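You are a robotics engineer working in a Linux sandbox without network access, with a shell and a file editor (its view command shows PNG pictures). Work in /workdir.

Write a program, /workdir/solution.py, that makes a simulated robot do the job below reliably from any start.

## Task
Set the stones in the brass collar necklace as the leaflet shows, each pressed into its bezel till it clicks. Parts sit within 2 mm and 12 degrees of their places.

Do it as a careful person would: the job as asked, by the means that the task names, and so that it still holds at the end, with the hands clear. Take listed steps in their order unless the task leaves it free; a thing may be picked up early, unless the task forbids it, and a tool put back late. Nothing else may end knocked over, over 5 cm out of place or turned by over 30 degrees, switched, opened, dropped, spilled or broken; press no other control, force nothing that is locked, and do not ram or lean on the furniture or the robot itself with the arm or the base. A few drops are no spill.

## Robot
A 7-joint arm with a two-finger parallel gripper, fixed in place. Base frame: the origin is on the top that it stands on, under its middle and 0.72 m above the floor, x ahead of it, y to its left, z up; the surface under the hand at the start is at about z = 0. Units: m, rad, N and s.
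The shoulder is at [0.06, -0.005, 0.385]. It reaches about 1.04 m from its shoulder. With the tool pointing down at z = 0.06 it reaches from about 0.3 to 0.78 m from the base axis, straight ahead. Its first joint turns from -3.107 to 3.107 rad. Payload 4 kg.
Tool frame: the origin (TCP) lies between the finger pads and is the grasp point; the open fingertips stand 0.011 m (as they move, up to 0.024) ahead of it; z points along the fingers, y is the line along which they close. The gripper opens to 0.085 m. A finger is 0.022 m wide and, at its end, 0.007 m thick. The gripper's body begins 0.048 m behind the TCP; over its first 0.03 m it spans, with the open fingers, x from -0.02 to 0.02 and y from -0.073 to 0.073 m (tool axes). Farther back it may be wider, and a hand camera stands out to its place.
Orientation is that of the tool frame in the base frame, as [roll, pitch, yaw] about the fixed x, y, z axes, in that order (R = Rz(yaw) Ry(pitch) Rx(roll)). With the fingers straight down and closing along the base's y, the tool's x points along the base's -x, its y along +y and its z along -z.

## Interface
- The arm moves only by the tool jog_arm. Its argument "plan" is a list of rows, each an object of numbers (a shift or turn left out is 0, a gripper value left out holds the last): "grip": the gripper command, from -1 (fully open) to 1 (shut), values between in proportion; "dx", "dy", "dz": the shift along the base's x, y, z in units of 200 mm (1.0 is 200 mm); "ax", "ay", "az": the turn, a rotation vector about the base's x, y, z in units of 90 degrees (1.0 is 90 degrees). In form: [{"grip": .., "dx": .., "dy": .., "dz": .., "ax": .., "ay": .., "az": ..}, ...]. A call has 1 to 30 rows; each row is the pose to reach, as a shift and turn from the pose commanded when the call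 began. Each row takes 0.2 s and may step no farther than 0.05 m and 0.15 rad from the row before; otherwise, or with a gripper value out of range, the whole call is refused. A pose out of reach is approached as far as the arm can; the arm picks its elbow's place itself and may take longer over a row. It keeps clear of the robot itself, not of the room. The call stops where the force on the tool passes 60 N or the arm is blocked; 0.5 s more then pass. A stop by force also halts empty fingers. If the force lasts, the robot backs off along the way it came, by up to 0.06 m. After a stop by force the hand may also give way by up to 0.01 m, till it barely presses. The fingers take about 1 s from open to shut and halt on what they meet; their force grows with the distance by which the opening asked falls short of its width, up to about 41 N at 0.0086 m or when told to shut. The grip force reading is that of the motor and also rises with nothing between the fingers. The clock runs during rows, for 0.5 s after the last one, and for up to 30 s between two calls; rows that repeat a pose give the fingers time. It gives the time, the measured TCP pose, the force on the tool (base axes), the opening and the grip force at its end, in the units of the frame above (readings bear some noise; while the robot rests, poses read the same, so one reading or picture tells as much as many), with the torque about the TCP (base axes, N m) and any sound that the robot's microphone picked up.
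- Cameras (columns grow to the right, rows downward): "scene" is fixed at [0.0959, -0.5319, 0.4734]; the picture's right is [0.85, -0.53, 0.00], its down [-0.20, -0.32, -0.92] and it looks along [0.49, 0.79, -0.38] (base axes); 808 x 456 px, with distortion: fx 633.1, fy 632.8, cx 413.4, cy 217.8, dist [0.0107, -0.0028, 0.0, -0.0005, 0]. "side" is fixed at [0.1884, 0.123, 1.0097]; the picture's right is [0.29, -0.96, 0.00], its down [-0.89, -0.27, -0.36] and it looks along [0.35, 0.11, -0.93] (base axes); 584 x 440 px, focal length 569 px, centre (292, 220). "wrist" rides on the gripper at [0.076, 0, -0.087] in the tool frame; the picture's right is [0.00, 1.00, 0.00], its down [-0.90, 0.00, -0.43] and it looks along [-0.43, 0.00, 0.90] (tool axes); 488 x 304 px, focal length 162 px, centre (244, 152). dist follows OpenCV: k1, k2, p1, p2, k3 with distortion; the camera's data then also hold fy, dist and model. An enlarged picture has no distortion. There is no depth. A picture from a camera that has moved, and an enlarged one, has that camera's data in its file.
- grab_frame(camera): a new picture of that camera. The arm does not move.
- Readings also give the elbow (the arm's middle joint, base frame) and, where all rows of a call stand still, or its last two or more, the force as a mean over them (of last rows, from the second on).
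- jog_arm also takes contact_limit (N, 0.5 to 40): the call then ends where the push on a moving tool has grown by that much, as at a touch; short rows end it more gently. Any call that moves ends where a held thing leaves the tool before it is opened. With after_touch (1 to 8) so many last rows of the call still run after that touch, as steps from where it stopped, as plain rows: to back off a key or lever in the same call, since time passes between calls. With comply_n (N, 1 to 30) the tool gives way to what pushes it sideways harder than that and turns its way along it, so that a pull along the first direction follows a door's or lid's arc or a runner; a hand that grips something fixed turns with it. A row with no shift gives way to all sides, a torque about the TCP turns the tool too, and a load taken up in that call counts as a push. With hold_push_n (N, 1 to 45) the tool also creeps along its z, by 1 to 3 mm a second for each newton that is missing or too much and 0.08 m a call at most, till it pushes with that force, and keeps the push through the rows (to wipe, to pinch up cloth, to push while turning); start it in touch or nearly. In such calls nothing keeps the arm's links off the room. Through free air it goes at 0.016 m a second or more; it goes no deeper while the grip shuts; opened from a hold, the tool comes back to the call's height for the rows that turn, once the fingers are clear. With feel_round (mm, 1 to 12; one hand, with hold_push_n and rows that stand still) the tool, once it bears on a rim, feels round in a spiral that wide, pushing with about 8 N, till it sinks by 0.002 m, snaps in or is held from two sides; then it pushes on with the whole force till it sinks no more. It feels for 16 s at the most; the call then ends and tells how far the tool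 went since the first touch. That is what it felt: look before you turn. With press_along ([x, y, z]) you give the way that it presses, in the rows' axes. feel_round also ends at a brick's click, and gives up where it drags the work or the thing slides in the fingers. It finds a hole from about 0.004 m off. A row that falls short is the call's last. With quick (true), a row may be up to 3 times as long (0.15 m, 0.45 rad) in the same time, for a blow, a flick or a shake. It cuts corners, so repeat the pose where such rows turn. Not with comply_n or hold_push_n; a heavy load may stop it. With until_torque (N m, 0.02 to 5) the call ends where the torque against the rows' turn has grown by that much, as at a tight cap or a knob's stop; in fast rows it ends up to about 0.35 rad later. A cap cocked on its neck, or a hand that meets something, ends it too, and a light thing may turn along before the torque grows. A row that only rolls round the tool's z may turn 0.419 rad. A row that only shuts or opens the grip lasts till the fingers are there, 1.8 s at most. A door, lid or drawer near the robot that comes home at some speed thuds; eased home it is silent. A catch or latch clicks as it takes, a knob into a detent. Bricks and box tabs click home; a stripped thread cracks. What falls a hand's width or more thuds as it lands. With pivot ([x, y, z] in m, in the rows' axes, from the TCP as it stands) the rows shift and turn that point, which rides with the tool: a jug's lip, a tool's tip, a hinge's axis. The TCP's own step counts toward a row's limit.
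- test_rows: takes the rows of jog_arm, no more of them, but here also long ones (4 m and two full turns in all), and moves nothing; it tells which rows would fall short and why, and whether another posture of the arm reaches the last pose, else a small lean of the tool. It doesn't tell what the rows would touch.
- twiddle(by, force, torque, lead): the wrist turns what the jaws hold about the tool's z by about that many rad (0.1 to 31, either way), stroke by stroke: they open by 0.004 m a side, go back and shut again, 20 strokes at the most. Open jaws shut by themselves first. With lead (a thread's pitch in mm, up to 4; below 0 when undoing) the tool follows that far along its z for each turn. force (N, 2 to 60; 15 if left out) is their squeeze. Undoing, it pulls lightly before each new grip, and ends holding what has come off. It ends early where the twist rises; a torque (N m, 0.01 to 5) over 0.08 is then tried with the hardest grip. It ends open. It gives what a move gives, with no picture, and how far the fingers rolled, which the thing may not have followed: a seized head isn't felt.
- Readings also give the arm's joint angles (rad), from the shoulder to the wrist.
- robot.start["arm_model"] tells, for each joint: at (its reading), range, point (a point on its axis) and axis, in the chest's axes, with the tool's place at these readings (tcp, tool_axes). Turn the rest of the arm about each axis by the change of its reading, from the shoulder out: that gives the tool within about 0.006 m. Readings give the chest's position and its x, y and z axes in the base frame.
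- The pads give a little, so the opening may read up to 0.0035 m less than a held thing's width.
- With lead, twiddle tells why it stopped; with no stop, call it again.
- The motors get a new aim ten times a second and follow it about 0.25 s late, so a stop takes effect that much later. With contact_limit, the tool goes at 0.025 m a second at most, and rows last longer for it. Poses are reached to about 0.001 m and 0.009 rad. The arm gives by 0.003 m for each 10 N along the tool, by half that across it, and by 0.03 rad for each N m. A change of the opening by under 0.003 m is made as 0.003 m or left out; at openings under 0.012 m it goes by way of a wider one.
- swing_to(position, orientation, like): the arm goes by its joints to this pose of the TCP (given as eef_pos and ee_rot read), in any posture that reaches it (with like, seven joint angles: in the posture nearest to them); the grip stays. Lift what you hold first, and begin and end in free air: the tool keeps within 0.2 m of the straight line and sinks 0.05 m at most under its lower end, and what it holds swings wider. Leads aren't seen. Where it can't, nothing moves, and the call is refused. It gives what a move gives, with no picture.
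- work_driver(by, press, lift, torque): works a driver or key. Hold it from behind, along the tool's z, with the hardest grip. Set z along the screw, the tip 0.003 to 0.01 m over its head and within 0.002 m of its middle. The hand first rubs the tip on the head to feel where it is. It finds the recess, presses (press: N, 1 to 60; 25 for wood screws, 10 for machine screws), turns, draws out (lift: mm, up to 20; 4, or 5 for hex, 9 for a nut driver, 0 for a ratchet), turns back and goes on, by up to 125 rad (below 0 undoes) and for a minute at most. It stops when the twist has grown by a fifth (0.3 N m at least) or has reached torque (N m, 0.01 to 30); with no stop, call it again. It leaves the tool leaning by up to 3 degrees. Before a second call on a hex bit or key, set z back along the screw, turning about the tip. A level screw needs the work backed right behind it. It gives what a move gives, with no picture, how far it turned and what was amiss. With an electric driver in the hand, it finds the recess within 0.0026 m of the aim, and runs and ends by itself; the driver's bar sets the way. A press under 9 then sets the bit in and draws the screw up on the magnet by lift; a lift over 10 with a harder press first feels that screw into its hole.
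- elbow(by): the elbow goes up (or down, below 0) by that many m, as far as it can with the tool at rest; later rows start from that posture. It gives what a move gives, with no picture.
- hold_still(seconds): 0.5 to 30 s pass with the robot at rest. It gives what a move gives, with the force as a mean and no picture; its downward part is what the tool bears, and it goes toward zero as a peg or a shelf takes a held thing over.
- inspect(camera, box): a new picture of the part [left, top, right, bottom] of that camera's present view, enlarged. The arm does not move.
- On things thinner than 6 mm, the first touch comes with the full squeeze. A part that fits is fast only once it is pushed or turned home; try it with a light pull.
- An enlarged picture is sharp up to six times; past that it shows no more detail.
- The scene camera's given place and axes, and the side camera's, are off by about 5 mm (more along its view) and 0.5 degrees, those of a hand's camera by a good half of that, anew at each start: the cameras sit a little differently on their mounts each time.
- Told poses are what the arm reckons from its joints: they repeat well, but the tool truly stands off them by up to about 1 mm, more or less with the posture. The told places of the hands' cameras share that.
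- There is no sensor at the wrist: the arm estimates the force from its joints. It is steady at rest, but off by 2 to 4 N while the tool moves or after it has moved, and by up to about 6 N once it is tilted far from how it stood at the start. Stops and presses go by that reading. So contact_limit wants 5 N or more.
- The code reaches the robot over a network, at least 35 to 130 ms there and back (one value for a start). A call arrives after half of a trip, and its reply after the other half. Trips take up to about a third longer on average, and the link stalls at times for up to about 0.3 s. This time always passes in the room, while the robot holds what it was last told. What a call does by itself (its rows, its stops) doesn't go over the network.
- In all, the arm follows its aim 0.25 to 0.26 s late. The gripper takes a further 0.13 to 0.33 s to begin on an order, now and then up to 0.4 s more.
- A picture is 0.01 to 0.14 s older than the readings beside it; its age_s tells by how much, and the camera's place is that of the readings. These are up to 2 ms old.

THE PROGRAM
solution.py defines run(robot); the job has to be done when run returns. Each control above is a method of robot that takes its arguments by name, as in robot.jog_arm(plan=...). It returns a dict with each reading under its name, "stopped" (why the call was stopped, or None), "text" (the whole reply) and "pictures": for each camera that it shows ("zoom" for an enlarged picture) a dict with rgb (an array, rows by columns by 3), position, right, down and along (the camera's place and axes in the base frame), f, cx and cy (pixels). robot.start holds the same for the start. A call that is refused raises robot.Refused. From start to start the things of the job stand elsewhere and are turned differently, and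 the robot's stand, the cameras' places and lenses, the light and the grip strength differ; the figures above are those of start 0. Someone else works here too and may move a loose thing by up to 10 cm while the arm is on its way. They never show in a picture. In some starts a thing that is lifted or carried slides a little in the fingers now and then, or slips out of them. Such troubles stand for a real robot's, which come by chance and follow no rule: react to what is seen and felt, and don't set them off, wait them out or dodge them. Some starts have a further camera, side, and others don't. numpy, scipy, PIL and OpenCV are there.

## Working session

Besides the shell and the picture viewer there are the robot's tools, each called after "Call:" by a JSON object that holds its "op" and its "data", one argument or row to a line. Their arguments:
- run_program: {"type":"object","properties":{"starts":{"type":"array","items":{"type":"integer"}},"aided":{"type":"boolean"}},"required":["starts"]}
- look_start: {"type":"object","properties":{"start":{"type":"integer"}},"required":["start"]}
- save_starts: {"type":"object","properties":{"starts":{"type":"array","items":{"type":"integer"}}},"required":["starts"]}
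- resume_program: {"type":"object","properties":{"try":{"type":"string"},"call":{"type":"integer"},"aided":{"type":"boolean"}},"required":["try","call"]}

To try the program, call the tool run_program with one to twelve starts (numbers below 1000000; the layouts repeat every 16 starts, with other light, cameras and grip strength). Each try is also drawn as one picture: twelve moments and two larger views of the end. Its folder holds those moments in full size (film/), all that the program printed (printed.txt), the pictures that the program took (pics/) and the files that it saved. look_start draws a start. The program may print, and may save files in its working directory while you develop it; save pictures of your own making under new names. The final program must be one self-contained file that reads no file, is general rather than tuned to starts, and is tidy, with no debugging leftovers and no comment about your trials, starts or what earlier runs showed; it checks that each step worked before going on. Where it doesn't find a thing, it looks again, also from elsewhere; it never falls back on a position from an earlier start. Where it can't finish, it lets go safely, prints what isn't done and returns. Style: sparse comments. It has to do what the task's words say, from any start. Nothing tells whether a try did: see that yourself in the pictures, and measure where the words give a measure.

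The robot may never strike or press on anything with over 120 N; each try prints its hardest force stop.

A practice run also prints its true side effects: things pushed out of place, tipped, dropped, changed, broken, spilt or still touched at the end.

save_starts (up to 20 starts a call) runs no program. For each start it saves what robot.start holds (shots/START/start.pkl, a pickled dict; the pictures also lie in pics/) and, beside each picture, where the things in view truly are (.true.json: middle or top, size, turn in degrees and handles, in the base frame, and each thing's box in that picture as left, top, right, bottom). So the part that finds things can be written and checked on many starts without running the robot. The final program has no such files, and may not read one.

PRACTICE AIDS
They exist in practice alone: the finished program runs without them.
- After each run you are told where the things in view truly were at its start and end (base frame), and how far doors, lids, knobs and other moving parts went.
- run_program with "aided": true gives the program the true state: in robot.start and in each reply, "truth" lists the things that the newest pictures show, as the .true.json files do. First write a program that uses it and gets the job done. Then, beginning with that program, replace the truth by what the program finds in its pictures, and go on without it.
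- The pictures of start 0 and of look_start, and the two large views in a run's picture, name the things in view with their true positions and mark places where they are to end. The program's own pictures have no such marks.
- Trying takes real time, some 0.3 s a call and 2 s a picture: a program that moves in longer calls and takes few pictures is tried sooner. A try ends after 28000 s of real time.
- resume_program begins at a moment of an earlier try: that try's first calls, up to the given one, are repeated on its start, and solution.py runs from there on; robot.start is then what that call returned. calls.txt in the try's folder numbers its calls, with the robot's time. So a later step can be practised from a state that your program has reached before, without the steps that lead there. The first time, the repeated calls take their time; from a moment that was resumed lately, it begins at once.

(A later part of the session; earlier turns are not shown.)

```bash
cd /workdir; ls; wc -l src/*; cat src/a_model.py src/c_arm.py src/d_room.py
```

```text
__pycache__
build.sh
dev0.py
log.txt
pics
runs
shots
solution.py
src
src_v1
src_v2
start0
tmp
   177 src/a_model.py
   407 src/b_vision.py
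   255 src/c_arm.py
   131 src/d_room.py
   340 src/e_job.py
   449 src/f_set.py
    22 src/g_run.py
    23 src/x1.py
    30 src/x2.py
    12 src/x3.py
    34 src/x4.py
    71 src/x5.py
    27 src/x6.py
    61 src/x7.py
    24 src/x8.py
     7 src/z_dbg.py
  2070 total
"""Sets the stones in the brass collar, in the order of the leaflet's steps."""
from dataclasses import dataclass, field, replace
from functools import lru_cache
from itertools import product

import cv2
import numpy as np
from scipy import ndimage
from scipy.linalg import block_diag
from scipy.optimize import least_squares
from scipy.spatial.transform import Rotation

MM = 1e-3
UP = np.array([0.0, 0.0, 1.0])

SHAPE = {"red": "round", "white": "round", "teal": "oval", "blue": "square",
         "orange": "drop", "green": "drop"}
SYMMETRY = {"round": 0, "oval": 2, "square": 4, "drop": 1}
# Hue in degrees, its spread, and the least saturation.
HUES = {"red": (-3, 13, 0.25), "orange": (25, 8, 0.42), "green": (113, 28, 0.2),
        "teal": (175, 18, 0.22), "blue": (230, 15, 0.3)}

# The leaflet's steps: colour and bezel middle in mm. The collar's y points to the clasp.
LEAFLET = [
    [("red", -66.2, 4.2), ("white", -48.1, -13.9), ("red", -25.3, -25.5), ("white", 0.0, -29.5),
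     ("red", 25.3, -25.5), ("white", 48.1, -13.9), ("red", 66.2, 4.2)],
    [("teal", -65.7, -38.1), ("blue", -34.5, -53.9), ("teal", 0.0, -59.5),
     ("blue", 34.5, -53.9), ("teal", 65.7, -38.1)],
    [("orange", -35.0, -88.0), ("green", 0.0, -92.2), ("orange", 35.0, -88.0)],
]
PLATE_CIRCLE = (-29.5 * MM, 87.5 * MM)
NECK_CIRCLE = (52.0 * MM, 68.0 * MM)
TRAY_HALF = np.array([0.293, 0.143])
# The jig's stops: ranges of x and y.
STOPS = [((-0.098, -0.0875), (-0.06, 0.013)), ((0.0875, 0.098), (-0.06, 0.013)),
         ((-0.022, 0.022), (-0.128, -0.117)), ((-0.022, 0.022), (0.117, 0.128))]

# Heights over the felt.
SEAT, LIP, BEZEL_FLOOR, RIM, POST, STOP = np.array([0.8, 2.4, 2.8, 4.1, 3.8, 8.0]) * MM
TRAY_HEIGHT, FELT_GIVE = 24.2 * MM, 0.8 * MM
STONE_WAIST, STONE_SIDE, STONE_HEIGHT = 2.7 * MM, 8 * MM, 12 * MM
BEZEL_PLAY = 0.5 * MM

# Fingertips ahead of the TCP, when shut and when a stone's width apart.
TIP_SHUT, TIP = 24.4 * MM, 24.7 * MM
CAMERA_IN_TOOL = np.array([0.076, 0.0, -0.087])
MAX_OPENING = 0.085
PAD_HALF, FINGER_END = 11 * MM, 7 * MM
# The fingertips stay this far over a stone's foot, so that they clear the bezel's rim.
BITE = 3.5 * MM
PITCH_RANGE = (-0.75, 0.97)


class GiveUp(Exception):
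    pass


def wrap(angle):
    return (angle + np.pi) % (2 * np.pi) - np.pi


def direction(angle):
    return np.array([np.cos(angle), np.sin(angle), 0.0])


def ring(centre, radius, count=8):
    return centre + radius * np.array([direction(a) for a in np.arange(count) * 2 * np.pi / count])


def rot_z(angle):
    return Rotation.from_rotvec(angle * UP).as_matrix()


def place(pose, points):
    """Points of a thing at pose (x, y, z, yaw), or at each of many poses, in the base frame."""
    pose = np.asarray(pose)[..., None, :]
    c, s = np.cos(pose[..., 3]), np.sin(pose[..., 3])
    x, y, z = np.atleast_2d(points).T
    return np.stack([c * x - s * y, s * x + c * y, z + 0 * c], -1) + pose[..., :3]


def local(pose, points):
    return (np.asarray(points) - pose[:3]) @ rot_z(pose[3])


@lru_cache(None)
def outline(shape, count=48):
    """A stone's girdle and its outward normals."""
    t = (np.arange(count) + 0.5) * 2 * np.pi / count
    c, s = np.cos(t), np.sin(t)
    if shape == "round":
        x, y = 7 * c, 7 * s
    elif shape == "oval":
        x, y = 9 * c, 12 * s
    elif shape == "square":
        x, y = 8 * np.array([c, s]) / (abs(c) ** 5 + abs(s) ** 5) ** 0.2
    else:
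        u = 1 - abs(t - np.pi / 2) / (np.pi / 2)
        x = np.where(s > 0, 9 * np.sign(c) * (1 - u * u), 9 * c)
        y = np.where(s > 0, 17.3 * u, 9 * s) - 4
    points = np.c_[x, y, 0 * x] * MM
    normals = np.cross(np.roll(points, -1, 0) - np.roll(points, 1, 0), UP)
    return points, normals / np.linalg.norm(normals, axis=1)[:, None]


@lru_cache(None)
def body(shape):
    """Points on a stone's surface, from the middle of its foot."""
    girdle, normals = outline(shape)
    rings = [girdle - normals * 0.4 * MM, girdle + UP * 0.6 * MM]
    for a in np.radians([0, 15, 30, 45, 60, 75]):
        rings.append(girdle * np.cos(a) + UP * (STONE_SIDE + (STONE_HEIGHT - STONE_SIDE) * np.sin(a)))
    return np.vstack(rings)


@dataclass(eq=False)
class Bezel:
    colour: str
    at: np.ndarray
    step: int
    filled: bool = False
    done: bool = False

    @property
    def shape(self):
        return SHAPE[self.colour]

    def pose(self, collar):
        return np.r_[place(collar, self.at)[0], collar[3]]


@dataclass(eq=False)
class Stone:
    """A loose stone; its pose is under its middle, level with its lowest point."""
    colour: str
    pose: np.ndarray
    strength: float = 1.0
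    upright: bool = False
    lean: np.ndarray = field(default_factory=lambda: np.eye(3))

    @property
    def shape(self):
        return SHAPE[self.colour]

    @property
    def axis(self):
        return rot_z(self.pose[3]) @ self.lean[:, 2]

    @property
    def middle(self):
        return self.pose[:3] + UP * STONE_HEIGHT / 2

    def leaned(self, points=None):
        """Points of the upright stone, or its whole body, as it leans, from its pose."""
        whole = body(self.shape) @ self.lean.T
        origin = np.r_[self.lean[:2, 2] * STONE_HEIGHT / 2, whole[:, 2].min()]
        return (whole if points is None else points @ self.lean.T) - origin


@dataclass
class Load:
    """A held stone: its foot in the tool frame, its yaw from the heading, and the pitch to put it down at."""
    colour: str
    foot: np.ndarray
    yaw: float
    pitch: float
    upright: bool
    true: bool

    @property
    def shape(self):
        return SHAPE[self.colour]


def make_bezels():
    return [Bezel(colour, np.array([x, y, 0.0]) * MM, step)
            for step, row in enumerate(LEAFLET) for colour, x, y in row]


def hand_axes(heading, pitch=0.0):
    """Fingers down, the camera toward heading; a positive pitch swings the fingers that way."""
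    return rot_z(heading) @ np.diag([1.0, -1.0, -1.0]) @ Rotation.from_euler("y", pitch).as_matrix()


@dataclass
class Pose:
    p: np.ndarray
    heading: float
    pitch: float = 0.0

    @property
    def R(self):
        return hand_axes(self.heading, self.pitch)

    def shifted(self, by):
        return Pose(self.p + by, self.heading, self.pitch)

    def at_height(self, z):
        return Pose(np.r_[self.p[:2], z], self.heading, self.pitch)

    def backed_to(self, z):
        """Drawn back along the fingers to that height, if it is lower."""
        return self.shifted(max(z - self.p[2], 0) * (UP - np.tan(np.clip(self.pitch, -0.6, 0.6)) * direction(self.heading)))


def pose_of(p, R):
    return Pose(p, np.arctan2(R[0, 1], -R[1, 1]), np.arctan2(R[2, 0], -R[2, 2]))


class Arm:
    MAX_TWIST = np.radians(150)

    def __init__(self, robot):
        self.robot, self.state = robot, robot.start
        model = robot.start["arm_model"]
        chest, axes = np.array(robot.start["chest position"]), np.array(robot.start["chest axes"])
        joints = chest + np.array(model["point"] + [model["tcp"]]) @ axes
        self.shoulder = np.r_[joints[0, :2], joints[1, 2]]
        upper, fore, self.hand_length = (np.linalg.norm(joints[a] - joints[b]) for a, b in ((1, 3), (3, 5), (5, 7)))
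        self.links = upper, fore
        folded = np.sqrt(upper ** 2 + fore ** 2 + 2 * upper * fore * np.cos(model["range"][3][1]))
        self.span = (folded + 0.02, upper + fore - 0.015)
        self.wide = View(robot.start["pictures"]["wrist"])
        self.lever = self.wide.told.inv().apply(self.wide.p - self.p)
        self.mount = np.zeros(6)
        self.grip = -1.0
        self.snaps = 0
        self.aim_p, self.aim_R = self.p, self.R

    @property
    def p(self):
        return np.array(self.state["eef_pos"], float)

    @property
    def R(self):
        return Rotation.from_euler("xyz", self.state["ee_rot"]).as_matrix()

    @property
    def pose(self):
        return pose_of(self.p, self.R)

    @property
    def width(self):
        return self.state["gripper_width"]

    @property
    def empty(self):
        return self.width < max(8 * MM, (1 - self.grip) / 2 * MAX_OPENING + 0.5 * MM)

    @property
    def force(self):
        return np.array(self.state["force"], float)

    def wrist(self, pose):
        return pose.p - pose.R[:, 2] * self.hand_length - self.shoulder

    def twist(self, pose):
        """The camera's side as seen from the shoulder; the last joint follows it."""
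        wrist = self.wrist(pose)
        return wrap(pose.heading - np.arctan2(wrist[1], wrist[0]))

    def bend(self, pose):
        """How far the wrist is bent down from the forearm, with the elbow up. Near nought it may flip over."""
        wrist = self.wrist(pose)
        (upper, fore), stretch = self.links, np.linalg.norm(wrist)
        slope = np.arcsin(wrist[2] / stretch) - np.arccos(np.clip((stretch ** 2 + fore ** 2 - upper ** 2) / (2 * stretch * fore), -1, 1))
        under = np.sin(slope) * direction(np.arctan2(wrist[1], wrist[0])) - np.cos(slope) * UP
        return np.arcsin(np.clip(pose.R[:, 2] @ under, -1, 1))

    def strain(self, pose):
        """A cost for poses that bring the wrist near its limits."""
        return max(0, abs(self.twist(pose)) - 2) + 5 * max(0, 0.2 - self.bend(pose))

    def flipped(self):
        return abs(self.state["joint angles"][4]) > 1.8 and self.bend(self.pose) > 0.1

    def raise_elbow(self, tolerance):
        """The elbow drifts sideways as the hand turns."""
        wrist = self.wrist(self.pose)
        if abs(np.cross(wrist, self.state["elbow"] - self.shoulder)[2]) > tolerance * np.linalg.norm(wrist[:2]):
            self.note(self.robot.elbow(by=0.4))
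            trace("    elbow", np.array(self.state["joint angles"]), (self.p - self.aim_p) * 1e3)  #dbg

    def unwind(self):
        """From high up, swings the joints into their plainest posture."""
        bearing = np.arctan2(*self.wrist(self.pose)[1::-1])
        for pitch in (0.0, 0.5, 0.9):
            goal = Pose(np.r_[self.shoulder[:2], 0.38] + direction(bearing) * (0.45 + 0.2 * pitch), bearing, pitch)
            angles = Rotation.from_matrix(goal.R).as_euler("xyz")
            try:
                self.note(self.robot.swing_to(position=goal.p.tolist(), orientation=angles.tolist(),
                                              like=[float(bearing), 0.4, 0, 1.5, 0, 1.2 - pitch, 0]))
            except self.robot.Refused:
                trace("    swing refused", pitch)  #dbg
                continue
            self.aim_p, self.aim_R = self.p, self.R
            trace("    UNWOUND", np.array(self.state["joint angles"]))  #dbg
            return

    def reaches(self, pose):
        stretch = np.linalg.norm(self.wrist(pose))
        return self.span[0] < stretch < self.span[1] and abs(self.twist(pose)) < self.MAX_TWIST

    def note(self, reply):
        self.state = reply
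        heard = " ".join(line for line in reply["text"].splitlines() if line.startswith("heard"))
        self.snaps += "snap" in heard or "click" in heard
        for line in reply["text"].splitlines():  #dbg
            if ("heard" in line and "snap" not in line) or (line.split(":")[0] not in self.robot.start and not line.startswith(("joints allow", "heard", "stopped in row", "mean force", "stops so far"))): trace("      >", line[:150])  #dbg

    def send(self, waypoints, **options):
        """Runs through (position, axes) waypoints; False if the arm was stopped or fell short."""
        for first in range(0, len(waypoints), 20):
            part = waypoints[first:first + 20]
            rows = []
            for p, R in part:
                turn = Rotation.from_matrix(R @ self.aim_R.T).as_rotvec()
                values = np.r_[self.grip, (p - self.aim_p) / 0.2, turn / (np.pi / 2)]
                rows.append(dict(zip(("grip", "dx", "dy", "dz", "ax", "ay", "az"), map(float, values))))
            self.note(self.robot.jog_arm(plan=rows, **options))
            self.aim_p, self.aim_R = part[-1]
            if self.state["stopped"] or "out of reach" in self.state["text"]:
                self.aim_p, self.aim_R = self.p, self.R
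                return False
        return True

    def path(self, goals, stride):
        """Waypoints through the goals, turning the way that keeps the last joint in its range."""
        start = self.pose
        start.p = self.aim_p
        last_joint = self.state["joint angles"][-1]
        twist = last_joint + wrap(self.twist(start) - last_joint)
        waypoints = []
        for goal in goals:
            swing = wrap(goal.heading - self.twist(goal) - start.heading + twist)
            end_twist = self.twist(goal)
            if abs(wrap(goal.heading - start.heading)) < 0.05 and abs(swing) < 0.1:
                end_twist = twist + wrap(end_twist - twist)
            turn, tilt, shift = swing + end_twist - twist, goal.pitch - start.pitch, goal.p - start.p
            rows = max(np.linalg.norm(shift) / stride, np.hypot(turn, tilt) / 0.125)
            if rows < 0.01 and goal is not goals[-1]:
                continue
            for k in np.linspace(0, 1, int(rows) + 2)[1:]:
                waypoints.append((start.p + k * shift, hand_axes(start.heading + k * turn, start.pitch + k * tilt)))
            start, twist = goal, end_twist
        return waypoints

    def move(self, *goals, stride=0.04, **options):
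        """Moves through free air; False if the last goal was not reached."""
        for _ in range(2):
            if not self.send(self.path(goals, stride), **options):
                return False
            if np.linalg.norm(self.p - self.aim_p) > 2 * MM:
                self.rest()
            if np.linalg.norm(self.p - self.aim_p) < 2 * MM:
                return True
            trace("    missed by", (self.p - self.aim_p) * 1e3, self.force)  #dbg
            self.aim_p, self.aim_R, goals = self.p, self.R, goals[-1:]
            if np.linalg.norm(self.force) > 10:
                break
        return np.linalg.norm(self.p - goals[-1].p) < 4 * MM

    def nudge(self, shift, axes=None, stride=0.004, **options):
        """Shifts the commanded pose, whatever the tool bears."""
        count = int(np.linalg.norm(shift) / stride) + 1
        axes = self.aim_R if axes is None else axes
        return self.send([(self.aim_p + shift * k / count, axes) for k in range(1, count + 1)], **options)

    def settle(self, goal, tolerance):
        """Brings a held stone to a goal. The arm steps by a millimetre, so it comes down anew till it lands near."""
        bias = np.zeros(3)
        for attempt in range(10):
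            if self.empty or not self.move(goal.shifted(bias + UP * 4 * MM), goal.shifted(bias), stride=0.005):
                return False
            self.rest()
            miss = goal.p - self.p
            if np.linalg.norm(miss[:2]) < tolerance * (1 + 0.06 * attempt) and abs(miss[2]) < 1 * MM:
                trace("   settle", attempt, miss * 1e3, bias * 1e3)  #dbg
                return True
            bias = np.clip(bias + miss * 0.4, -1.5 * MM, 1.5 * MM)
        return np.linalg.norm(miss) < 1.2 * MM

    def rest(self):
        self.note(self.robot.hold_still(seconds=0.5))

    def set_opening(self, opening, now=True):
        self.grip = float(np.clip(1 - 2 * opening / MAX_OPENING, -1, 1))
        if now:
            before = self.p
            self.nudge(np.zeros(3))
            if np.linalg.norm(self.p - before) > 1.5 * MM:
                self.aim_p = self.p

    def pinch(self, width):
        """Grips lightly, since a hard squeeze shoots a stone out from between the fingertips."""
        for opening in np.arange(width - 2.5 * MM, 7 * MM, -3.2 * MM):
            self.set_opening(opening)
            if self.width > opening + 1.1 * MM:
                return

    def wrist_view(self, picture):
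        """The camera's place is taken from the tool's, so that both share one reckoning."""
        position = self.p + View(picture).told.apply(self.lever)
        return View(dict(picture, position=position), self.mount)

    def picture(self, camera="wrist"):
        picture = self.robot.grab_frame(camera=camera)["pictures"][camera]
        return self.wrist_view(picture) if camera == "wrist" else View(picture)

    def pixels(self, tool_points):
        start = self.robot.start
        R = Rotation.from_euler("xyz", start["ee_rot"]).as_matrix()
        return self.wide.remount(self.mount).project(tool_points @ R.T + start["eef_pos"])

    def zoom(self, points):
        """An enlarged wrist picture that holds these points, taken at rest."""
        self.rest()
        size = self.wide.size
        uv = self.pixels((points - self.p) @ self.R)
        low, high = np.clip(uv.min(0), 0, size), np.clip(uv.max(0), 0, size)
        half = size / 2 * np.clip(np.max((high - low) / size), 1 / 6, 1)
        middle = np.clip((low + high) / 2, half, size - half)
        box = [int(round(v)) for v in (*(middle - half), *(middle + half))]
        return self.wrist_view(self.robot.inspect(camera="wrist", box=box)["pictures"]["zoom"])

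    def hidden(self, view, point):
        """Whether the hand may hide that point from the wrist camera."""
        eye, at = (view.p - self.p) @ self.R, (point - self.p) @ self.R
        if at[0] > PAD_HALF:
            return False
        _, y, z = eye + (at - eye) * (eye[0] - PAD_HALF) / (eye[0] - at[0])
        return z < TIP + 0.008 and abs(y) < self.width / 2 + 0.02 + 0.6 * (TIP - z)


def rectangle(x_range, y_range, z, step=0.004):
    """Points along the border of a level rectangle."""
    xs, ys = (np.linspace(*span, int(np.ptp(span) / step) + 2) for span in (x_range, y_range))
    return np.array([(x, y, z) for x, y in (*product(xs, y_range), *product(x_range, ys))])


@lru_cache(None)
def hand_points(gap_mm):
    """Points on the hull of the fingers, the gripper, its fittings and the wrist, in the tool frame."""
    gap = gap_mm * MM / 2
    # Sections: z, and the half widths along x and y.
    z, x, y = np.array([(-0.075, 0.02, 0.073), (-0.048, 0.02, 0.068), (-0.03, 0.02, 0.058), (-0.012, 0.014, gap + 0.03),
                        (0.0, 0.012, gap + 0.014), (0.012, 0.011, gap + 0.01), (TIP, 0.011, gap + 0.007)]).T
    parts = [rectangle(*np.outer([np.interp(at, z, x), np.interp(at, z, y)], (-1, 1)), at, 0.014)
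             for at in np.linspace(z[0], TIP, 12)]
    parts += [ring(UP * at, 0.04, 14) for at in (-0.085, -0.11, -0.14, -0.17, -0.2)]
    parts += [ring(UP * at, 0.047) for at in (-0.26, -0.32)]
    parts += [rectangle((-0.057, -0.035), (-0.019, 0.019), at, 0.02) for at in (-0.076, -0.098, -0.12)]
    parts += [[(x, y, z) for x, z in ((0.06, -0.09), (0.087, -0.078), (0.1, -0.102)) for y in (-0.016, 0, 0.016)]]
    parts += [rectangle((0.04, 0.083), (-0.046, 0.046), at, 0.04) for at in (-0.128, -0.16)]
    return np.vstack(parts)


def box_distance(points, low, high):
    outside = np.maximum(np.array(low) - points, points - np.array(high))
    return np.linalg.norm(np.maximum(outside, 0), axis=-1) + np.minimum(outside.max(-1), 0)


def room_distance(points, tray):
    """The least distance of these points from the robot's stand and from the leaflet behind the tray."""
    stand = box_distance(points, (-0.088, -0.128, 0.055), (0.126, 0.223, 0.101))
    pedestal = np.maximum(np.linalg.norm(points[:, :2] - (0.0, 0.045), axis=1) - 0.11, points[:, 2] - 0.06)
    column = np.linalg.norm(points[:, :2] - (0.06, 0.0), axis=1) - 0.06
    pole = np.linalg.norm(points[:, :2] - (-0.05, 0.175), axis=1) - 0.06
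    x, y, z = local(tray, points).T
    leaflet = np.max([(0.165 + 0.45 * z - y) * 0.9, abs(x) - 0.26, z - 0.25, y - 0.4], axis=0)
    return min(part.min() for part in (stand, pedestal, column, pole, leaflet))


def room_clearance(pose, tray, opening):
    """How far the hand is from the room's things, and its body from the stones."""
    hull = hand_points(round(opening / MM))
    points = pose.p + hull @ pose.R.T
    return min(room_distance(points, tray), points[hull[:, 2] < -0.02, 2].min() - tray[2] - 0.01)


def finger_clearance(pose, opening, obstacles):
    """The least distance of these points from the fingers and from the space between them."""
    x, y, z = ((obstacles - pose.p) @ pose.R).T
    outer = opening / 2 + FINGER_END + 0.55 * np.maximum(TIP - z, 0)
    return np.max([abs(x) - PAD_HALF, abs(y) - outer, z - TIP], axis=0).min()


def stone_width(shape, yaw):
    """A stone's width between the pads, at that yaw from the hand's heading."""
    return np.ptp(outline(shape)[0] @ direction(np.pi / 2 - yaw))


def grip_yaws(shape):
    """The yaws from the hand's heading at which a stone sits squarely between the pads."""
    if shape == "round":
        return np.arange(24) * np.pi / 12
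    return np.arange(4) * np.pi / 2 if shape == "square" else np.array([-np.pi / 2, np.pi / 2])


def pad_contacts(stone, heading):
    """Where the pads meet a stone: the point between them, its width, and how far it is out of square."""
    girdle = place(stone.pose, stone.leaned(outline(stone.shape)[0] + UP * STONE_WAIST))
    across = direction(heading + np.pi / 2)
    reach = (girdle - girdle.mean(0)) @ across
    left, right = (np.average(girdle, 0, np.exp(side * reach / (0.2 * MM))) for side in (1, -1))
    width = np.ptp(place(stone.pose, stone.leaned()) @ across)
    return (left + right) / 2, width, np.linalg.norm(np.cross(left - right, across)) / width


def righting(stone, heading, pitch):
    """The pitch at which to put a stone down, and its tilt then: on its foot if that can be, else on its side."""
    tilt = np.arctan2(stone.axis @ direction(heading), stone.axis[2])
    end = np.clip(pitch + tilt, *PITCH_RANGE)
    if abs(pitch + tilt - end) < 0.7:
        return end, abs(pitch + tilt - end)
    for side in (np.pi / 2, -np.pi / 2):
        end = pitch + wrap(tilt - side)
        if abs(tilt) > 2 and PITCH_RANGE[0] - 0.03 < end < PITCH_RANGE[1] + 0.03:
            return end, np.pi / 2
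    return pitch, 2 * np.pi


@dataclass
class Grasp:
    """How to take a stone; foot is the tool's point on which the stone will stand at end_pitch."""
    pose: Pose
    width: float
    opening: float
    foot: np.ndarray
    end_pitch: float = 0.0
    direct: bool = False


def square_grasp(stone, heading):
    """The grasp from which a stone can be pressed into its bezel."""
    width = pad_contacts(stone, heading)[1]
    pose = Pose(stone.pose[:3] + UP * (BITE + TIP), heading)
    return Grasp(pose, width, width + 10 * MM, UP * (BITE + TIP), direct=True)


def free_grasp(stone, heading, pitch, end_pitch, floor):
    """A grasp whose pads stay over the floor, here and when the stone is put down, and how poor it is."""
    waist, width, _ = pad_contacts(stone, heading)
    axes, down = hand_axes(heading, pitch), -hand_axes(0, end_pitch)[2]
    stands = np.max((place(stone.pose, stone.leaned()) - waist) @ axes @ down)
    x, inset = (grid.ravel() * MM for grid in np.mgrid[-10:10.1:0.5, -2:9.1:0.25])
    band = np.linspace(-STONE_WAIST, STONE_WAIST, 5)[:, None, None] * (stone.axis @ axes)
    inside = np.minimum(PAD_HALF - abs(x + band[..., 0]), inset - band[..., 2])

    def over_pads(angle):
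        return PAD_HALF * abs(np.sin(angle)) + x * np.sin(angle) + inset * np.cos(angle)

    fall = np.maximum(over_pads(end_pitch) + 0.3 * MM - stands, 0) / MM
    scrape = np.maximum(over_pads(pitch) + floor - waist[2], 0) / MM
    poor = np.exp(-inside / (1.5 * MM)).clip(0, 3).mean(0) * 3 + 0.35 * fall ** 2 + 10 * scrape + 20 * abs(x)
    best = poor.argmin()
    held = np.array([x[best], 0, TIP - inset[best]])
    foot = held + down * (stands + fall[best] * MM)
    trace("   free", held * 1e3, "fall", fall[best], "inside", inside[:, best] * 1e3) if VERBOSE else 0  #dbg
    return Grasp(Pose(waist - axes @ held, heading, pitch), width, width + 10 * MM, foot, end_pitch), poor[best]


VERBOSE = False  #dbg
```

```bash
cd /workdir; cat src/e_job.py
```

```text
class Bench:
    """What is known of the workplace, and how to move and look round in it."""

    def __init__(self, robot):
        self.arm = Arm(robot)
        self.bezels = make_bezels()
        self.stones, self.posts, self.misses = [], [], []
        self.collar = self.tray = self.load = None
        self.sought = set()

    @property
    def felt(self):
        return self.tray[2]

    @property
    def cruise(self):
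        """The TCP's height at which a held stone clears all others."""
        return self.felt + 0.054

    def allowed(self, pose, opening=0.03, margin=0.004):
        return self.arm.reaches(pose) and room_clearance(pose, self.tray, opening) > margin

    def leeway(self, pose):
        """How far a pose is from the arm's least and greatest stretch, from the room, and from a straight wrist."""
        stretch = np.linalg.norm(self.arm.wrist(pose))
        return np.array([min(stretch - self.arm.span[0], self.arm.span[1] - stretch),
                         room_clearance(pose, self.tray, self.arm.width) - 0.002, (self.arm.bend(pose) - 0.15) / 10])

    def routes(self, start, goal):
        start, goal = start.backed_to(self.cruise), goal.backed_to(self.cruise)
        hub = place(self.tray, [0, -0.06, 0])[0]
        for height in (self.cruise, 0.16, 0.24, 0.33):
            first, last = (pose.at_height(max(pose.p[2], height)) for pose in (start, goal))
            yield [start, first, last, goal]
            for level in (height, max(first.p[2], last.p[2])):
                turns = [Pose(np.r_[hub[:2], level], pose.heading, np.clip(pose.pitch, -0.3, 0.3)) for pose in (first, last)]
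                yield [start, first, *turns, last, goal]

    def follow_route(self, goal):
        arm = self.arm
        least = np.minimum(self.leeway(arm.pose), self.leeway(goal))
        allowances = np.array([(0.008, 0, 0), (0.008, 0, 1), (0.035, 0, 1)])
        for allowance, route in product(allowances, self.routes(arm.pose, goal)):
            limit = np.minimum(least, -allowance) - (0.5 * MM, 0.5 * MM, 0.005)
            if all(np.all(self.leeway(pose_of(p, R)) > limit) for p, R in arm.path(route, 0.015)):
                if len(route) > 4 or route[1].p[2] > max(self.cruise, arm.p[2]) + 1e-3 or allowance[2]: trace("  route", len(route), route[1].p[2], allowance)  #dbg
                arrived = arm.move(*route, goal, stride=0.025 if self.load else 0.04)
                trace("    joints", np.array(arm.state["joint angles"]), "twist", arm.twist(goal), "pitch", goal.pitch, "bend", arm.bend(goal), "r", np.linalg.norm(arm.wrist(goal)[:2]), "elbow off", np.cross(arm.wrist(goal), np.array(arm.state["elbow"]) - arm.shoulder)[2] / np.linalg.norm(arm.wrist(goal)[:2]))  #dbg
                if not arrived: trace("  TRAVEL FAILED", str(arm.state["stopped"])[:60], arm.p, goal.p, goal.pitch, arm.state["joint angles"])  #dbg
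                return arrived
        trace("  NO ROUTE", arm.pose, goal)  #dbg
        return False

    def straighten(self):
        """Undoes a flipped wrist or a wound-up posture, high over the table."""
        arm = self.arm
        arm.raise_elbow(0.04)
        start = arm.pose
        bearing = np.arctan2(*arm.wrist(start)[1::-1])
        last_joint = arm.state["joint angles"][-1]
        eased = start.heading + np.clip(last_joint, -2.2, 2.2) - last_joint
        for heading in (eased, start.heading):
            self.follow_route(Pose(np.r_[arm.shoulder[:2], 0.38] + direction(bearing) * 0.42, heading))
            if arm.p[2] > 0.3:
                return arm.unwind()

    def travel(self, goal):
        """Goes to the goal over the stones, and round or over the stand and the leaflet."""
        arm = self.arm
        arm.raise_elbow(0.12)
        if arm.flipped() and not self.load:
            self.straighten()
        if self.follow_route(goal):
            return True
        if arm.state["stopped"]:
            return False
        arm.raise_elbow(0.04)
        if self.follow_route(goal):
            return True
        self.straighten()
        return self.follow_route(goal)

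    def viewpoint(self, point, distance, heading=None, slant=0.0):
        """A pose from which the wrist camera has a free view of the point, from above or aslant."""
        heading = self.arm.pose.heading if heading is None else heading
        turns = np.radians(np.arange(-45, 46, 15) if slant else np.arange(-180, 180, 20))
        options = []
        for turn, pitch, angle, extra in product(turns, (0.1, 0.0, 0.3, -0.2, -0.4, -0.6),
                                                 (0.0, 0.25, 0.5, 0.75, 1.0), (0.0, 0.04, 0.08)):
            if -0.1 < angle + pitch < 0.42:
                cost = 0.3 * abs(turn) + abs(pitch - 0.1) + 4 * abs(angle - slant) + 15 * extra
                options.append((cost, heading + turn, pitch, angle, distance + extra))
        least, best = np.inf, None
        for cost, side, pitch, angle, length in sorted(options):
            if cost > least:
                break
            sight = length * (np.cos(angle) * UP + np.sin(angle) * direction(side))
            pose = Pose(point + sight - hand_axes(side, pitch) @ CAMERA_IN_TOOL, side, pitch)
            if (pose.p[2] >= self.cruise and self.allowed(pose, margin=0.012)
                    and room_distance(point + np.linspace(0.2, 1, 20)[:, None] * sight, self.tray) > 0.01):
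                if cost + self.arm.strain(pose) < least:
                    least, best = cost + self.arm.strain(pose), pose
        return best

    # The collar

    def collar_middle(self):
        return place(self.collar, [0, -0.045, BEZEL_FLOOR])[0]

    def collar_view(self):
        return self.arm.zoom(ring(self.collar_middle(), 0.082))

    def sight_collar(self, reach):
        """Goes over the collar's supposed place and finds it there; False if it is not there."""
        pose = self.viewpoint(self.collar_middle(), 0.24)
        if pose is None or not self.travel(pose):
            return False
        self.arm.rest()
        middle = place(self.collar, [0, PLATE_CIRCLE[0], 0])[0]
        view = self.arm.picture()
        guess, _ = match_collar(view, self.bezels, self.felt, middle, reach, 2 * MM, np.radians(np.arange(0, 360, 4)))
        before, self.collar = self.collar, guess
        if self.refine_collar(self.collar_view()):
            return True
        self.collar = before
        return False

    def refine_collar(self, view):
        middle = place(self.collar, [0, PLATE_CIRCLE[0], 0])[0]
        yaws = self.collar[3] + np.radians(np.arange(-5, 5.1, 1))
        guess, value = match_collar(view, self.bezels, self.felt, middle, 0.012, 1 * MM, yaws)
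        empty = [bezel for bezel in self.bezels if not bezel.filled]
        found = find_bezels(view, guess, empty, 3 * MM)
        trace("refine", value, len(found), guess)  #dbg
        if value < 0.55 or len(found) < 0.4 * len(empty):
            return {}
        self.collar, _ = fit_collar(view, guess, found)
        return found

    def collar_guesses(self, views):
        yaws = np.radians(np.arange(0, 360, 6))
        guesses = [match_collar(view, self.bezels, TRAY_HEIGHT, np.array([0.35, 0.0]), 0.7, 3 * MM, yaws)
                   for view in views]
        return [pose for pose, value in sorted(guesses, key=lambda guess: -guess[1]) if value > 0.5]

    def find_collar(self):
        arm = self.arm
        arm.set_opening(0.03, now=False)
        arm.move(arm.pose.at_height(max(arm.p[2], 0.36)))
        cameras = list(arm.robot.start["pictures"])
        for bearing in (None, 0.3, 1.0, -0.4, -1.1):
            if bearing is not None:
                arm.move(arm.pose.at_height(0.38), Pose(direction(bearing) * 0.5 + UP * 0.38, bearing, 0.2))
            for guess in self.collar_guesses([arm.picture(camera) for camera in cameras]):
                self.collar = self.tray = guess
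                if self.sight_collar(0.05):
                    self.tray = self.collar
                    return
        raise GiveUp("the collar was not found")

    def touch_felt(self):
        """Takes the felt's height by touch, inside the neck ring."""
        arm = self.arm
        spot = place(self.collar, [0, 0.025, TIP_SHUT])[0]
        pose = next(pose for pose in self.uprights(spot + UP * 0.012, arm.pose.heading) if self.allowed(pose))
        arm.set_opening(0.0, now=False)
        self.travel(pose.shifted(UP * 0.03))
        for _ in range(6):
            if arm.nudge(-UP * 0.02, stride=0.002, contact_limit=6):
                continue
            before = arm.p[2]
            arm.nudge(-UP * 0.004)
            if before - arm.p[2] < 1.5 * MM:
                level = arm.p[2] - TIP_SHUT + FELT_GIVE
                trace("felt", level, arm.state["force"])  #dbg
                arm.nudge(UP * 0.03, stride=0.02)
                self.collar, self.tray = (np.r_[pose[:2], level, pose[3]] for pose in (self.collar, self.tray))
                return
        raise GiveUp("the felt was not felt")

    @staticmethod
    def uprights(p, heading):
        turns = sorted(np.radians(np.arange(-180, 180, 15)), key=abs)
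        return [Pose(p, heading + turn) for turn in turns]

    def calibrate(self):
        """Finds how the wrist camera sits on its mount by viewing the bezels from all round."""
        arm = self.arm
        arm.set_opening(0.03, now=False)
        middle = self.collar_middle()
        bearing = np.arctan2(*(middle - arm.shoulder)[1::-1])
        # Twist in degrees, pitch, and the camera's place from the middle, in the heading's axes.
        stations = [(125, 0, (0.0, 0.0, 0.14)), (115, 0, (0.07, 0.04, 0.15)), (60, 0.25, (-0.03, -0.04, 0.16)),
                    (10, 0, (0.07, -0.04, 0.15)), (0, 0, (0.0, 0.03, 0.14)), (-55, -0.2, (0.1, 0.0, 0.17)),
                    (-65, 0, (0.0, -0.03, 0.14)), (-120, 0, (0.07, 0.04, 0.15))]
        sightings = []
        for twist, pitch, offset in stations[::1 if arm.twist(arm.pose) > 0 else -1]:
            heading = bearing + np.radians(twist)
            camera = middle + rot_z(heading) @ offset
            pose = Pose(camera - hand_axes(heading, pitch) @ CAMERA_IN_TOOL, heading, pitch)
            if self.allowed(pose) and self.travel(pose):
                view = self.collar_view()
                found = self.refine_collar(view)
                if found:
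                    sightings.append((view, found))
        if len(sightings) < 3:
            raise GiveUp("the bezels could not be made out")
        for _ in range(2):
            arm.mount, self.collar = fit_mount(sightings, self.collar)
            empty = [bezel for bezel in self.bezels if not bezel.filled]
            sightings = [(view, find_bezels(view.remount(arm.mount), self.collar, empty, 2 * MM) or found)
                         for view, found in sightings]
        self.tray = self.collar
        trace("mount", arm.mount * 1e3, "collar", self.collar * 1e3)  #dbg
        for view, found in sightings:  #dbg
            c, n = fit_collar(view, self.collar, found); trace("  view", len(found), n, (c - self.collar) * 1e3)  #dbg

    # The stones

    def on_tray(self, point):
        return np.all(abs(local(self.tray, point)[:2]) < TRAY_HALF + 9 * MM)

    def ground(self, point, fingers=False):
        """The height at which a stone's foot is likely to be at that place, or that the fingers may go down to."""
        if not self.on_tray(point):
            return self.felt - TRAY_HEIGHT + 1.5 * MM * fingers
        if fingers:
            return self.felt + (RIM + 0.3 * MM if self.on_plate(point) else 0.7 * MM)
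        if any(np.linalg.norm((point - post)[:2]) < 5 * MM for post in self.posts):
            return self.felt + POST
        return self.felt + LIP * self.on_plate(point)

    def on_plate(self, point):
        x, y, _ = local(self.collar, point)
        return np.hypot(x, y - PLATE_CIRCLE[0]) < PLATE_CIRCLE[1] and np.hypot(x, y - NECK_CIRCLE[0]) > NECK_CIRCLE[1]

    def obstacles(self, but=None):
        parts = [place(self.tray, rectangle(*stop, STOP)) for stop in STOPS]
        parts += [place(self.tray, rectangle(*np.outer(TRAY_HALF, (-1, 1)), 2 * MM))]
        parts += [place(stone.pose, stone.leaned()) for stone in self.stones
                  if stone is not but and stone.strength > 0.5]
        parts += [place(bezel.pose(self.collar) + [0, 0, SEAT, 0], body(bezel.shape))
                  for bezel in self.bezels if bezel.filled and bezel is not but]
        parts += [ring(np.r_[post[:2], self.felt + POST], 6 * MM) for post in self.posts
                  if not isinstance(but, Stone) or np.linalg.norm((post - but.pose[:3])[:2]) > 5 * MM]
        return np.vstack(parts)

    def collar_edges(self):
        """The neck ring and the plate's outer edge."""
        neck = ring(np.array([0, NECK_CIRCLE[0], POST]), NECK_CIRCLE[1] - 1 * MM, 100)
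        plate = ring(np.array([0, PLATE_CIRCLE[0], LIP]), PLATE_CIRCLE[1], 100)
        return place(self.collar, np.vstack([neck, plate[plate[:, 1] < 0.03]]))

    def note_stones(self, view, centre, reach, first=False):
        """Brings the list of loose stones up to date round a point."""
        def covered(point):
            return (np.linalg.norm((point - centre)[:2]) < reach and view.sees(ring(point, 0.008)).all()
                    and not self.arm.hidden(view, point))

        def taken(colour, point):
            return any(bezel.filled and bezel.colour == colour
                       and np.linalg.norm(point[:2] - bezel.pose(self.collar)[:2]) < 0.008 for bezel in self.bezels)

        standing = [stone for stone in self.stones if stone.upright]
        self.stones = [stone for stone in self.stones if not covered(stone.middle)]
        wanted = sorted({bezel.colour for bezel in self.bezels if not bezel.filled})
        for colour, point, strength in spot_stones(view, np.r_[centre[:2], self.ground(centre) + 0.008, 0], reach, wanted):
            level = self.felt + POST if first and self.on_tray(point) else self.ground(point)
            point = view.on_level(view.project(point), level + 0.007)
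            if not covered(point) or taken(colour, point) or local(self.tray, point)[1] > 0.165:
                continue
            pose, contrast = rough_stone(view, colour, np.r_[point[:2], level, 0], 4 * MM)
            if colour == "white":
                likely = contrast > 0.22 and strength > (0.76 if self.on_tray(point) else 0.4)
            else:
                likely = contrast > 0.35 and strength > 0.4
            if likely:
                self.stones = [stone for stone in self.stones if stone.colour != colour
                               or np.linalg.norm((stone.pose - pose)[:2]) > 0.011]
                upright = (first and not self.on_plate(point)) or any(
                    stone.colour == colour and np.linalg.norm((stone.pose - pose)[:2]) < 4 * MM for stone in standing)
                self.stones.append(Stone(colour, pose, strength, upright))

    def scan(self, x, y, slant=0.0, first=False):
        centre = place(self.tray, [x, y, 0])[0]
        pose = self.viewpoint(centre, 0.24, slant=slant)
        if pose is not None and self.travel(pose):
            self.note_stones(self.arm.zoom(ring(centre, 0.105)), centre, 0.115, first)

    def survey(self):
        for x in sorted((-0.2, 0.2), key=lambda x: abs(x - local(self.tray, self.arm.p)[0])):
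            self.scan(x, -0.045, first=True)
        self.posts = [stone.pose[:3] for stone in self.stones if self.on_tray(stone.pose[:3])]
        trace("survey", len(self.stones), [(s.colour, *np.round(local(self.tray, s.pose[:3])[:2] * 1e3).tolist()) for s in self.stones])  #dbg

    def misses_at(self, stone):
        """The hand's headings at the tries that failed to take a stone from this place."""
        return [heading for point, heading in self.misses if np.linalg.norm((point - stone.pose[:3])[:2]) < 6 * MM]

    def search(self, colour, near):
        """Looks over the tray and the table round it till all loose stones of that colour are known."""
        def distance(tile):
            return np.linalg.norm(local(self.tray, near)[:2] - tile[:2])

        def known(least):
            return sum(stone.colour == colour and stone.strength > least and len(self.misses_at(stone)) < 4
                       for stone in self.stones)

        wanted = sum(bezel.colour == colour and not bezel.filled for bezel in self.bezels)
        close = [np.minimum(local(self.tray, near)[:2], (1, 0.1))]
        # The brass glares from above, so it is also viewed aslant.
        tray = sorted([*product((-0.22, -0.075, 0.075, 0.22), (-0.075, 0.065)), (0, -0.045, 0.75)], key=distance)
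        table = sorted([*product((-0.36, 0.36), (-0.2, -0.06, 0.08)), *product(np.arange(-3, 4, 2) * 0.07, (-0.21,))], key=distance)
        again = sorted(product(np.arange(-2, 3) * 0.14, (-0.14, 0.0, 0.11)), key=distance)
        for tiles, least in ((close + tray + table, 0.55), (again, 0.0)):
            for tile in tiles:
                if known(least) >= wanted:
                    break
                trace("  search", colour, tile)  #dbg
                self.scan(*tile)
        self.sought.add(colour)

    def strays(self):
        """Loose stones that lie on the collar."""
        return [stone for stone in self.stones if stone.strength > 0.55 and self.on_plate(stone.middle)]

    def locate(self, colour, near):
        """The stone to take next: one that lies on the collar, or else the handiest of that colour."""
        if colour not in self.sought or not any(stone.colour == colour for stone in self.stones):
            self.search(colour, near)
        stones = [stone for stone in self.strays() if len(self.misses_at(stone)) < 6]
        stones = stones or [stone for stone in self.stones if stone.colour == colour]
        return min(stones, default=None, key=lambda stone: np.linalg.norm(stone.pose[:3] - near)
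                   + 0.2 * len(self.misses_at(stone)) + 0.5 * (stone.strength < 0.55))

    def top_pose(self, point, heading):
        """The pose that has the wrist camera right over the point."""
        return Pose(point - direction(heading) * CAMERA_IN_TOOL[0], heading).at_height(self.cruise)
```

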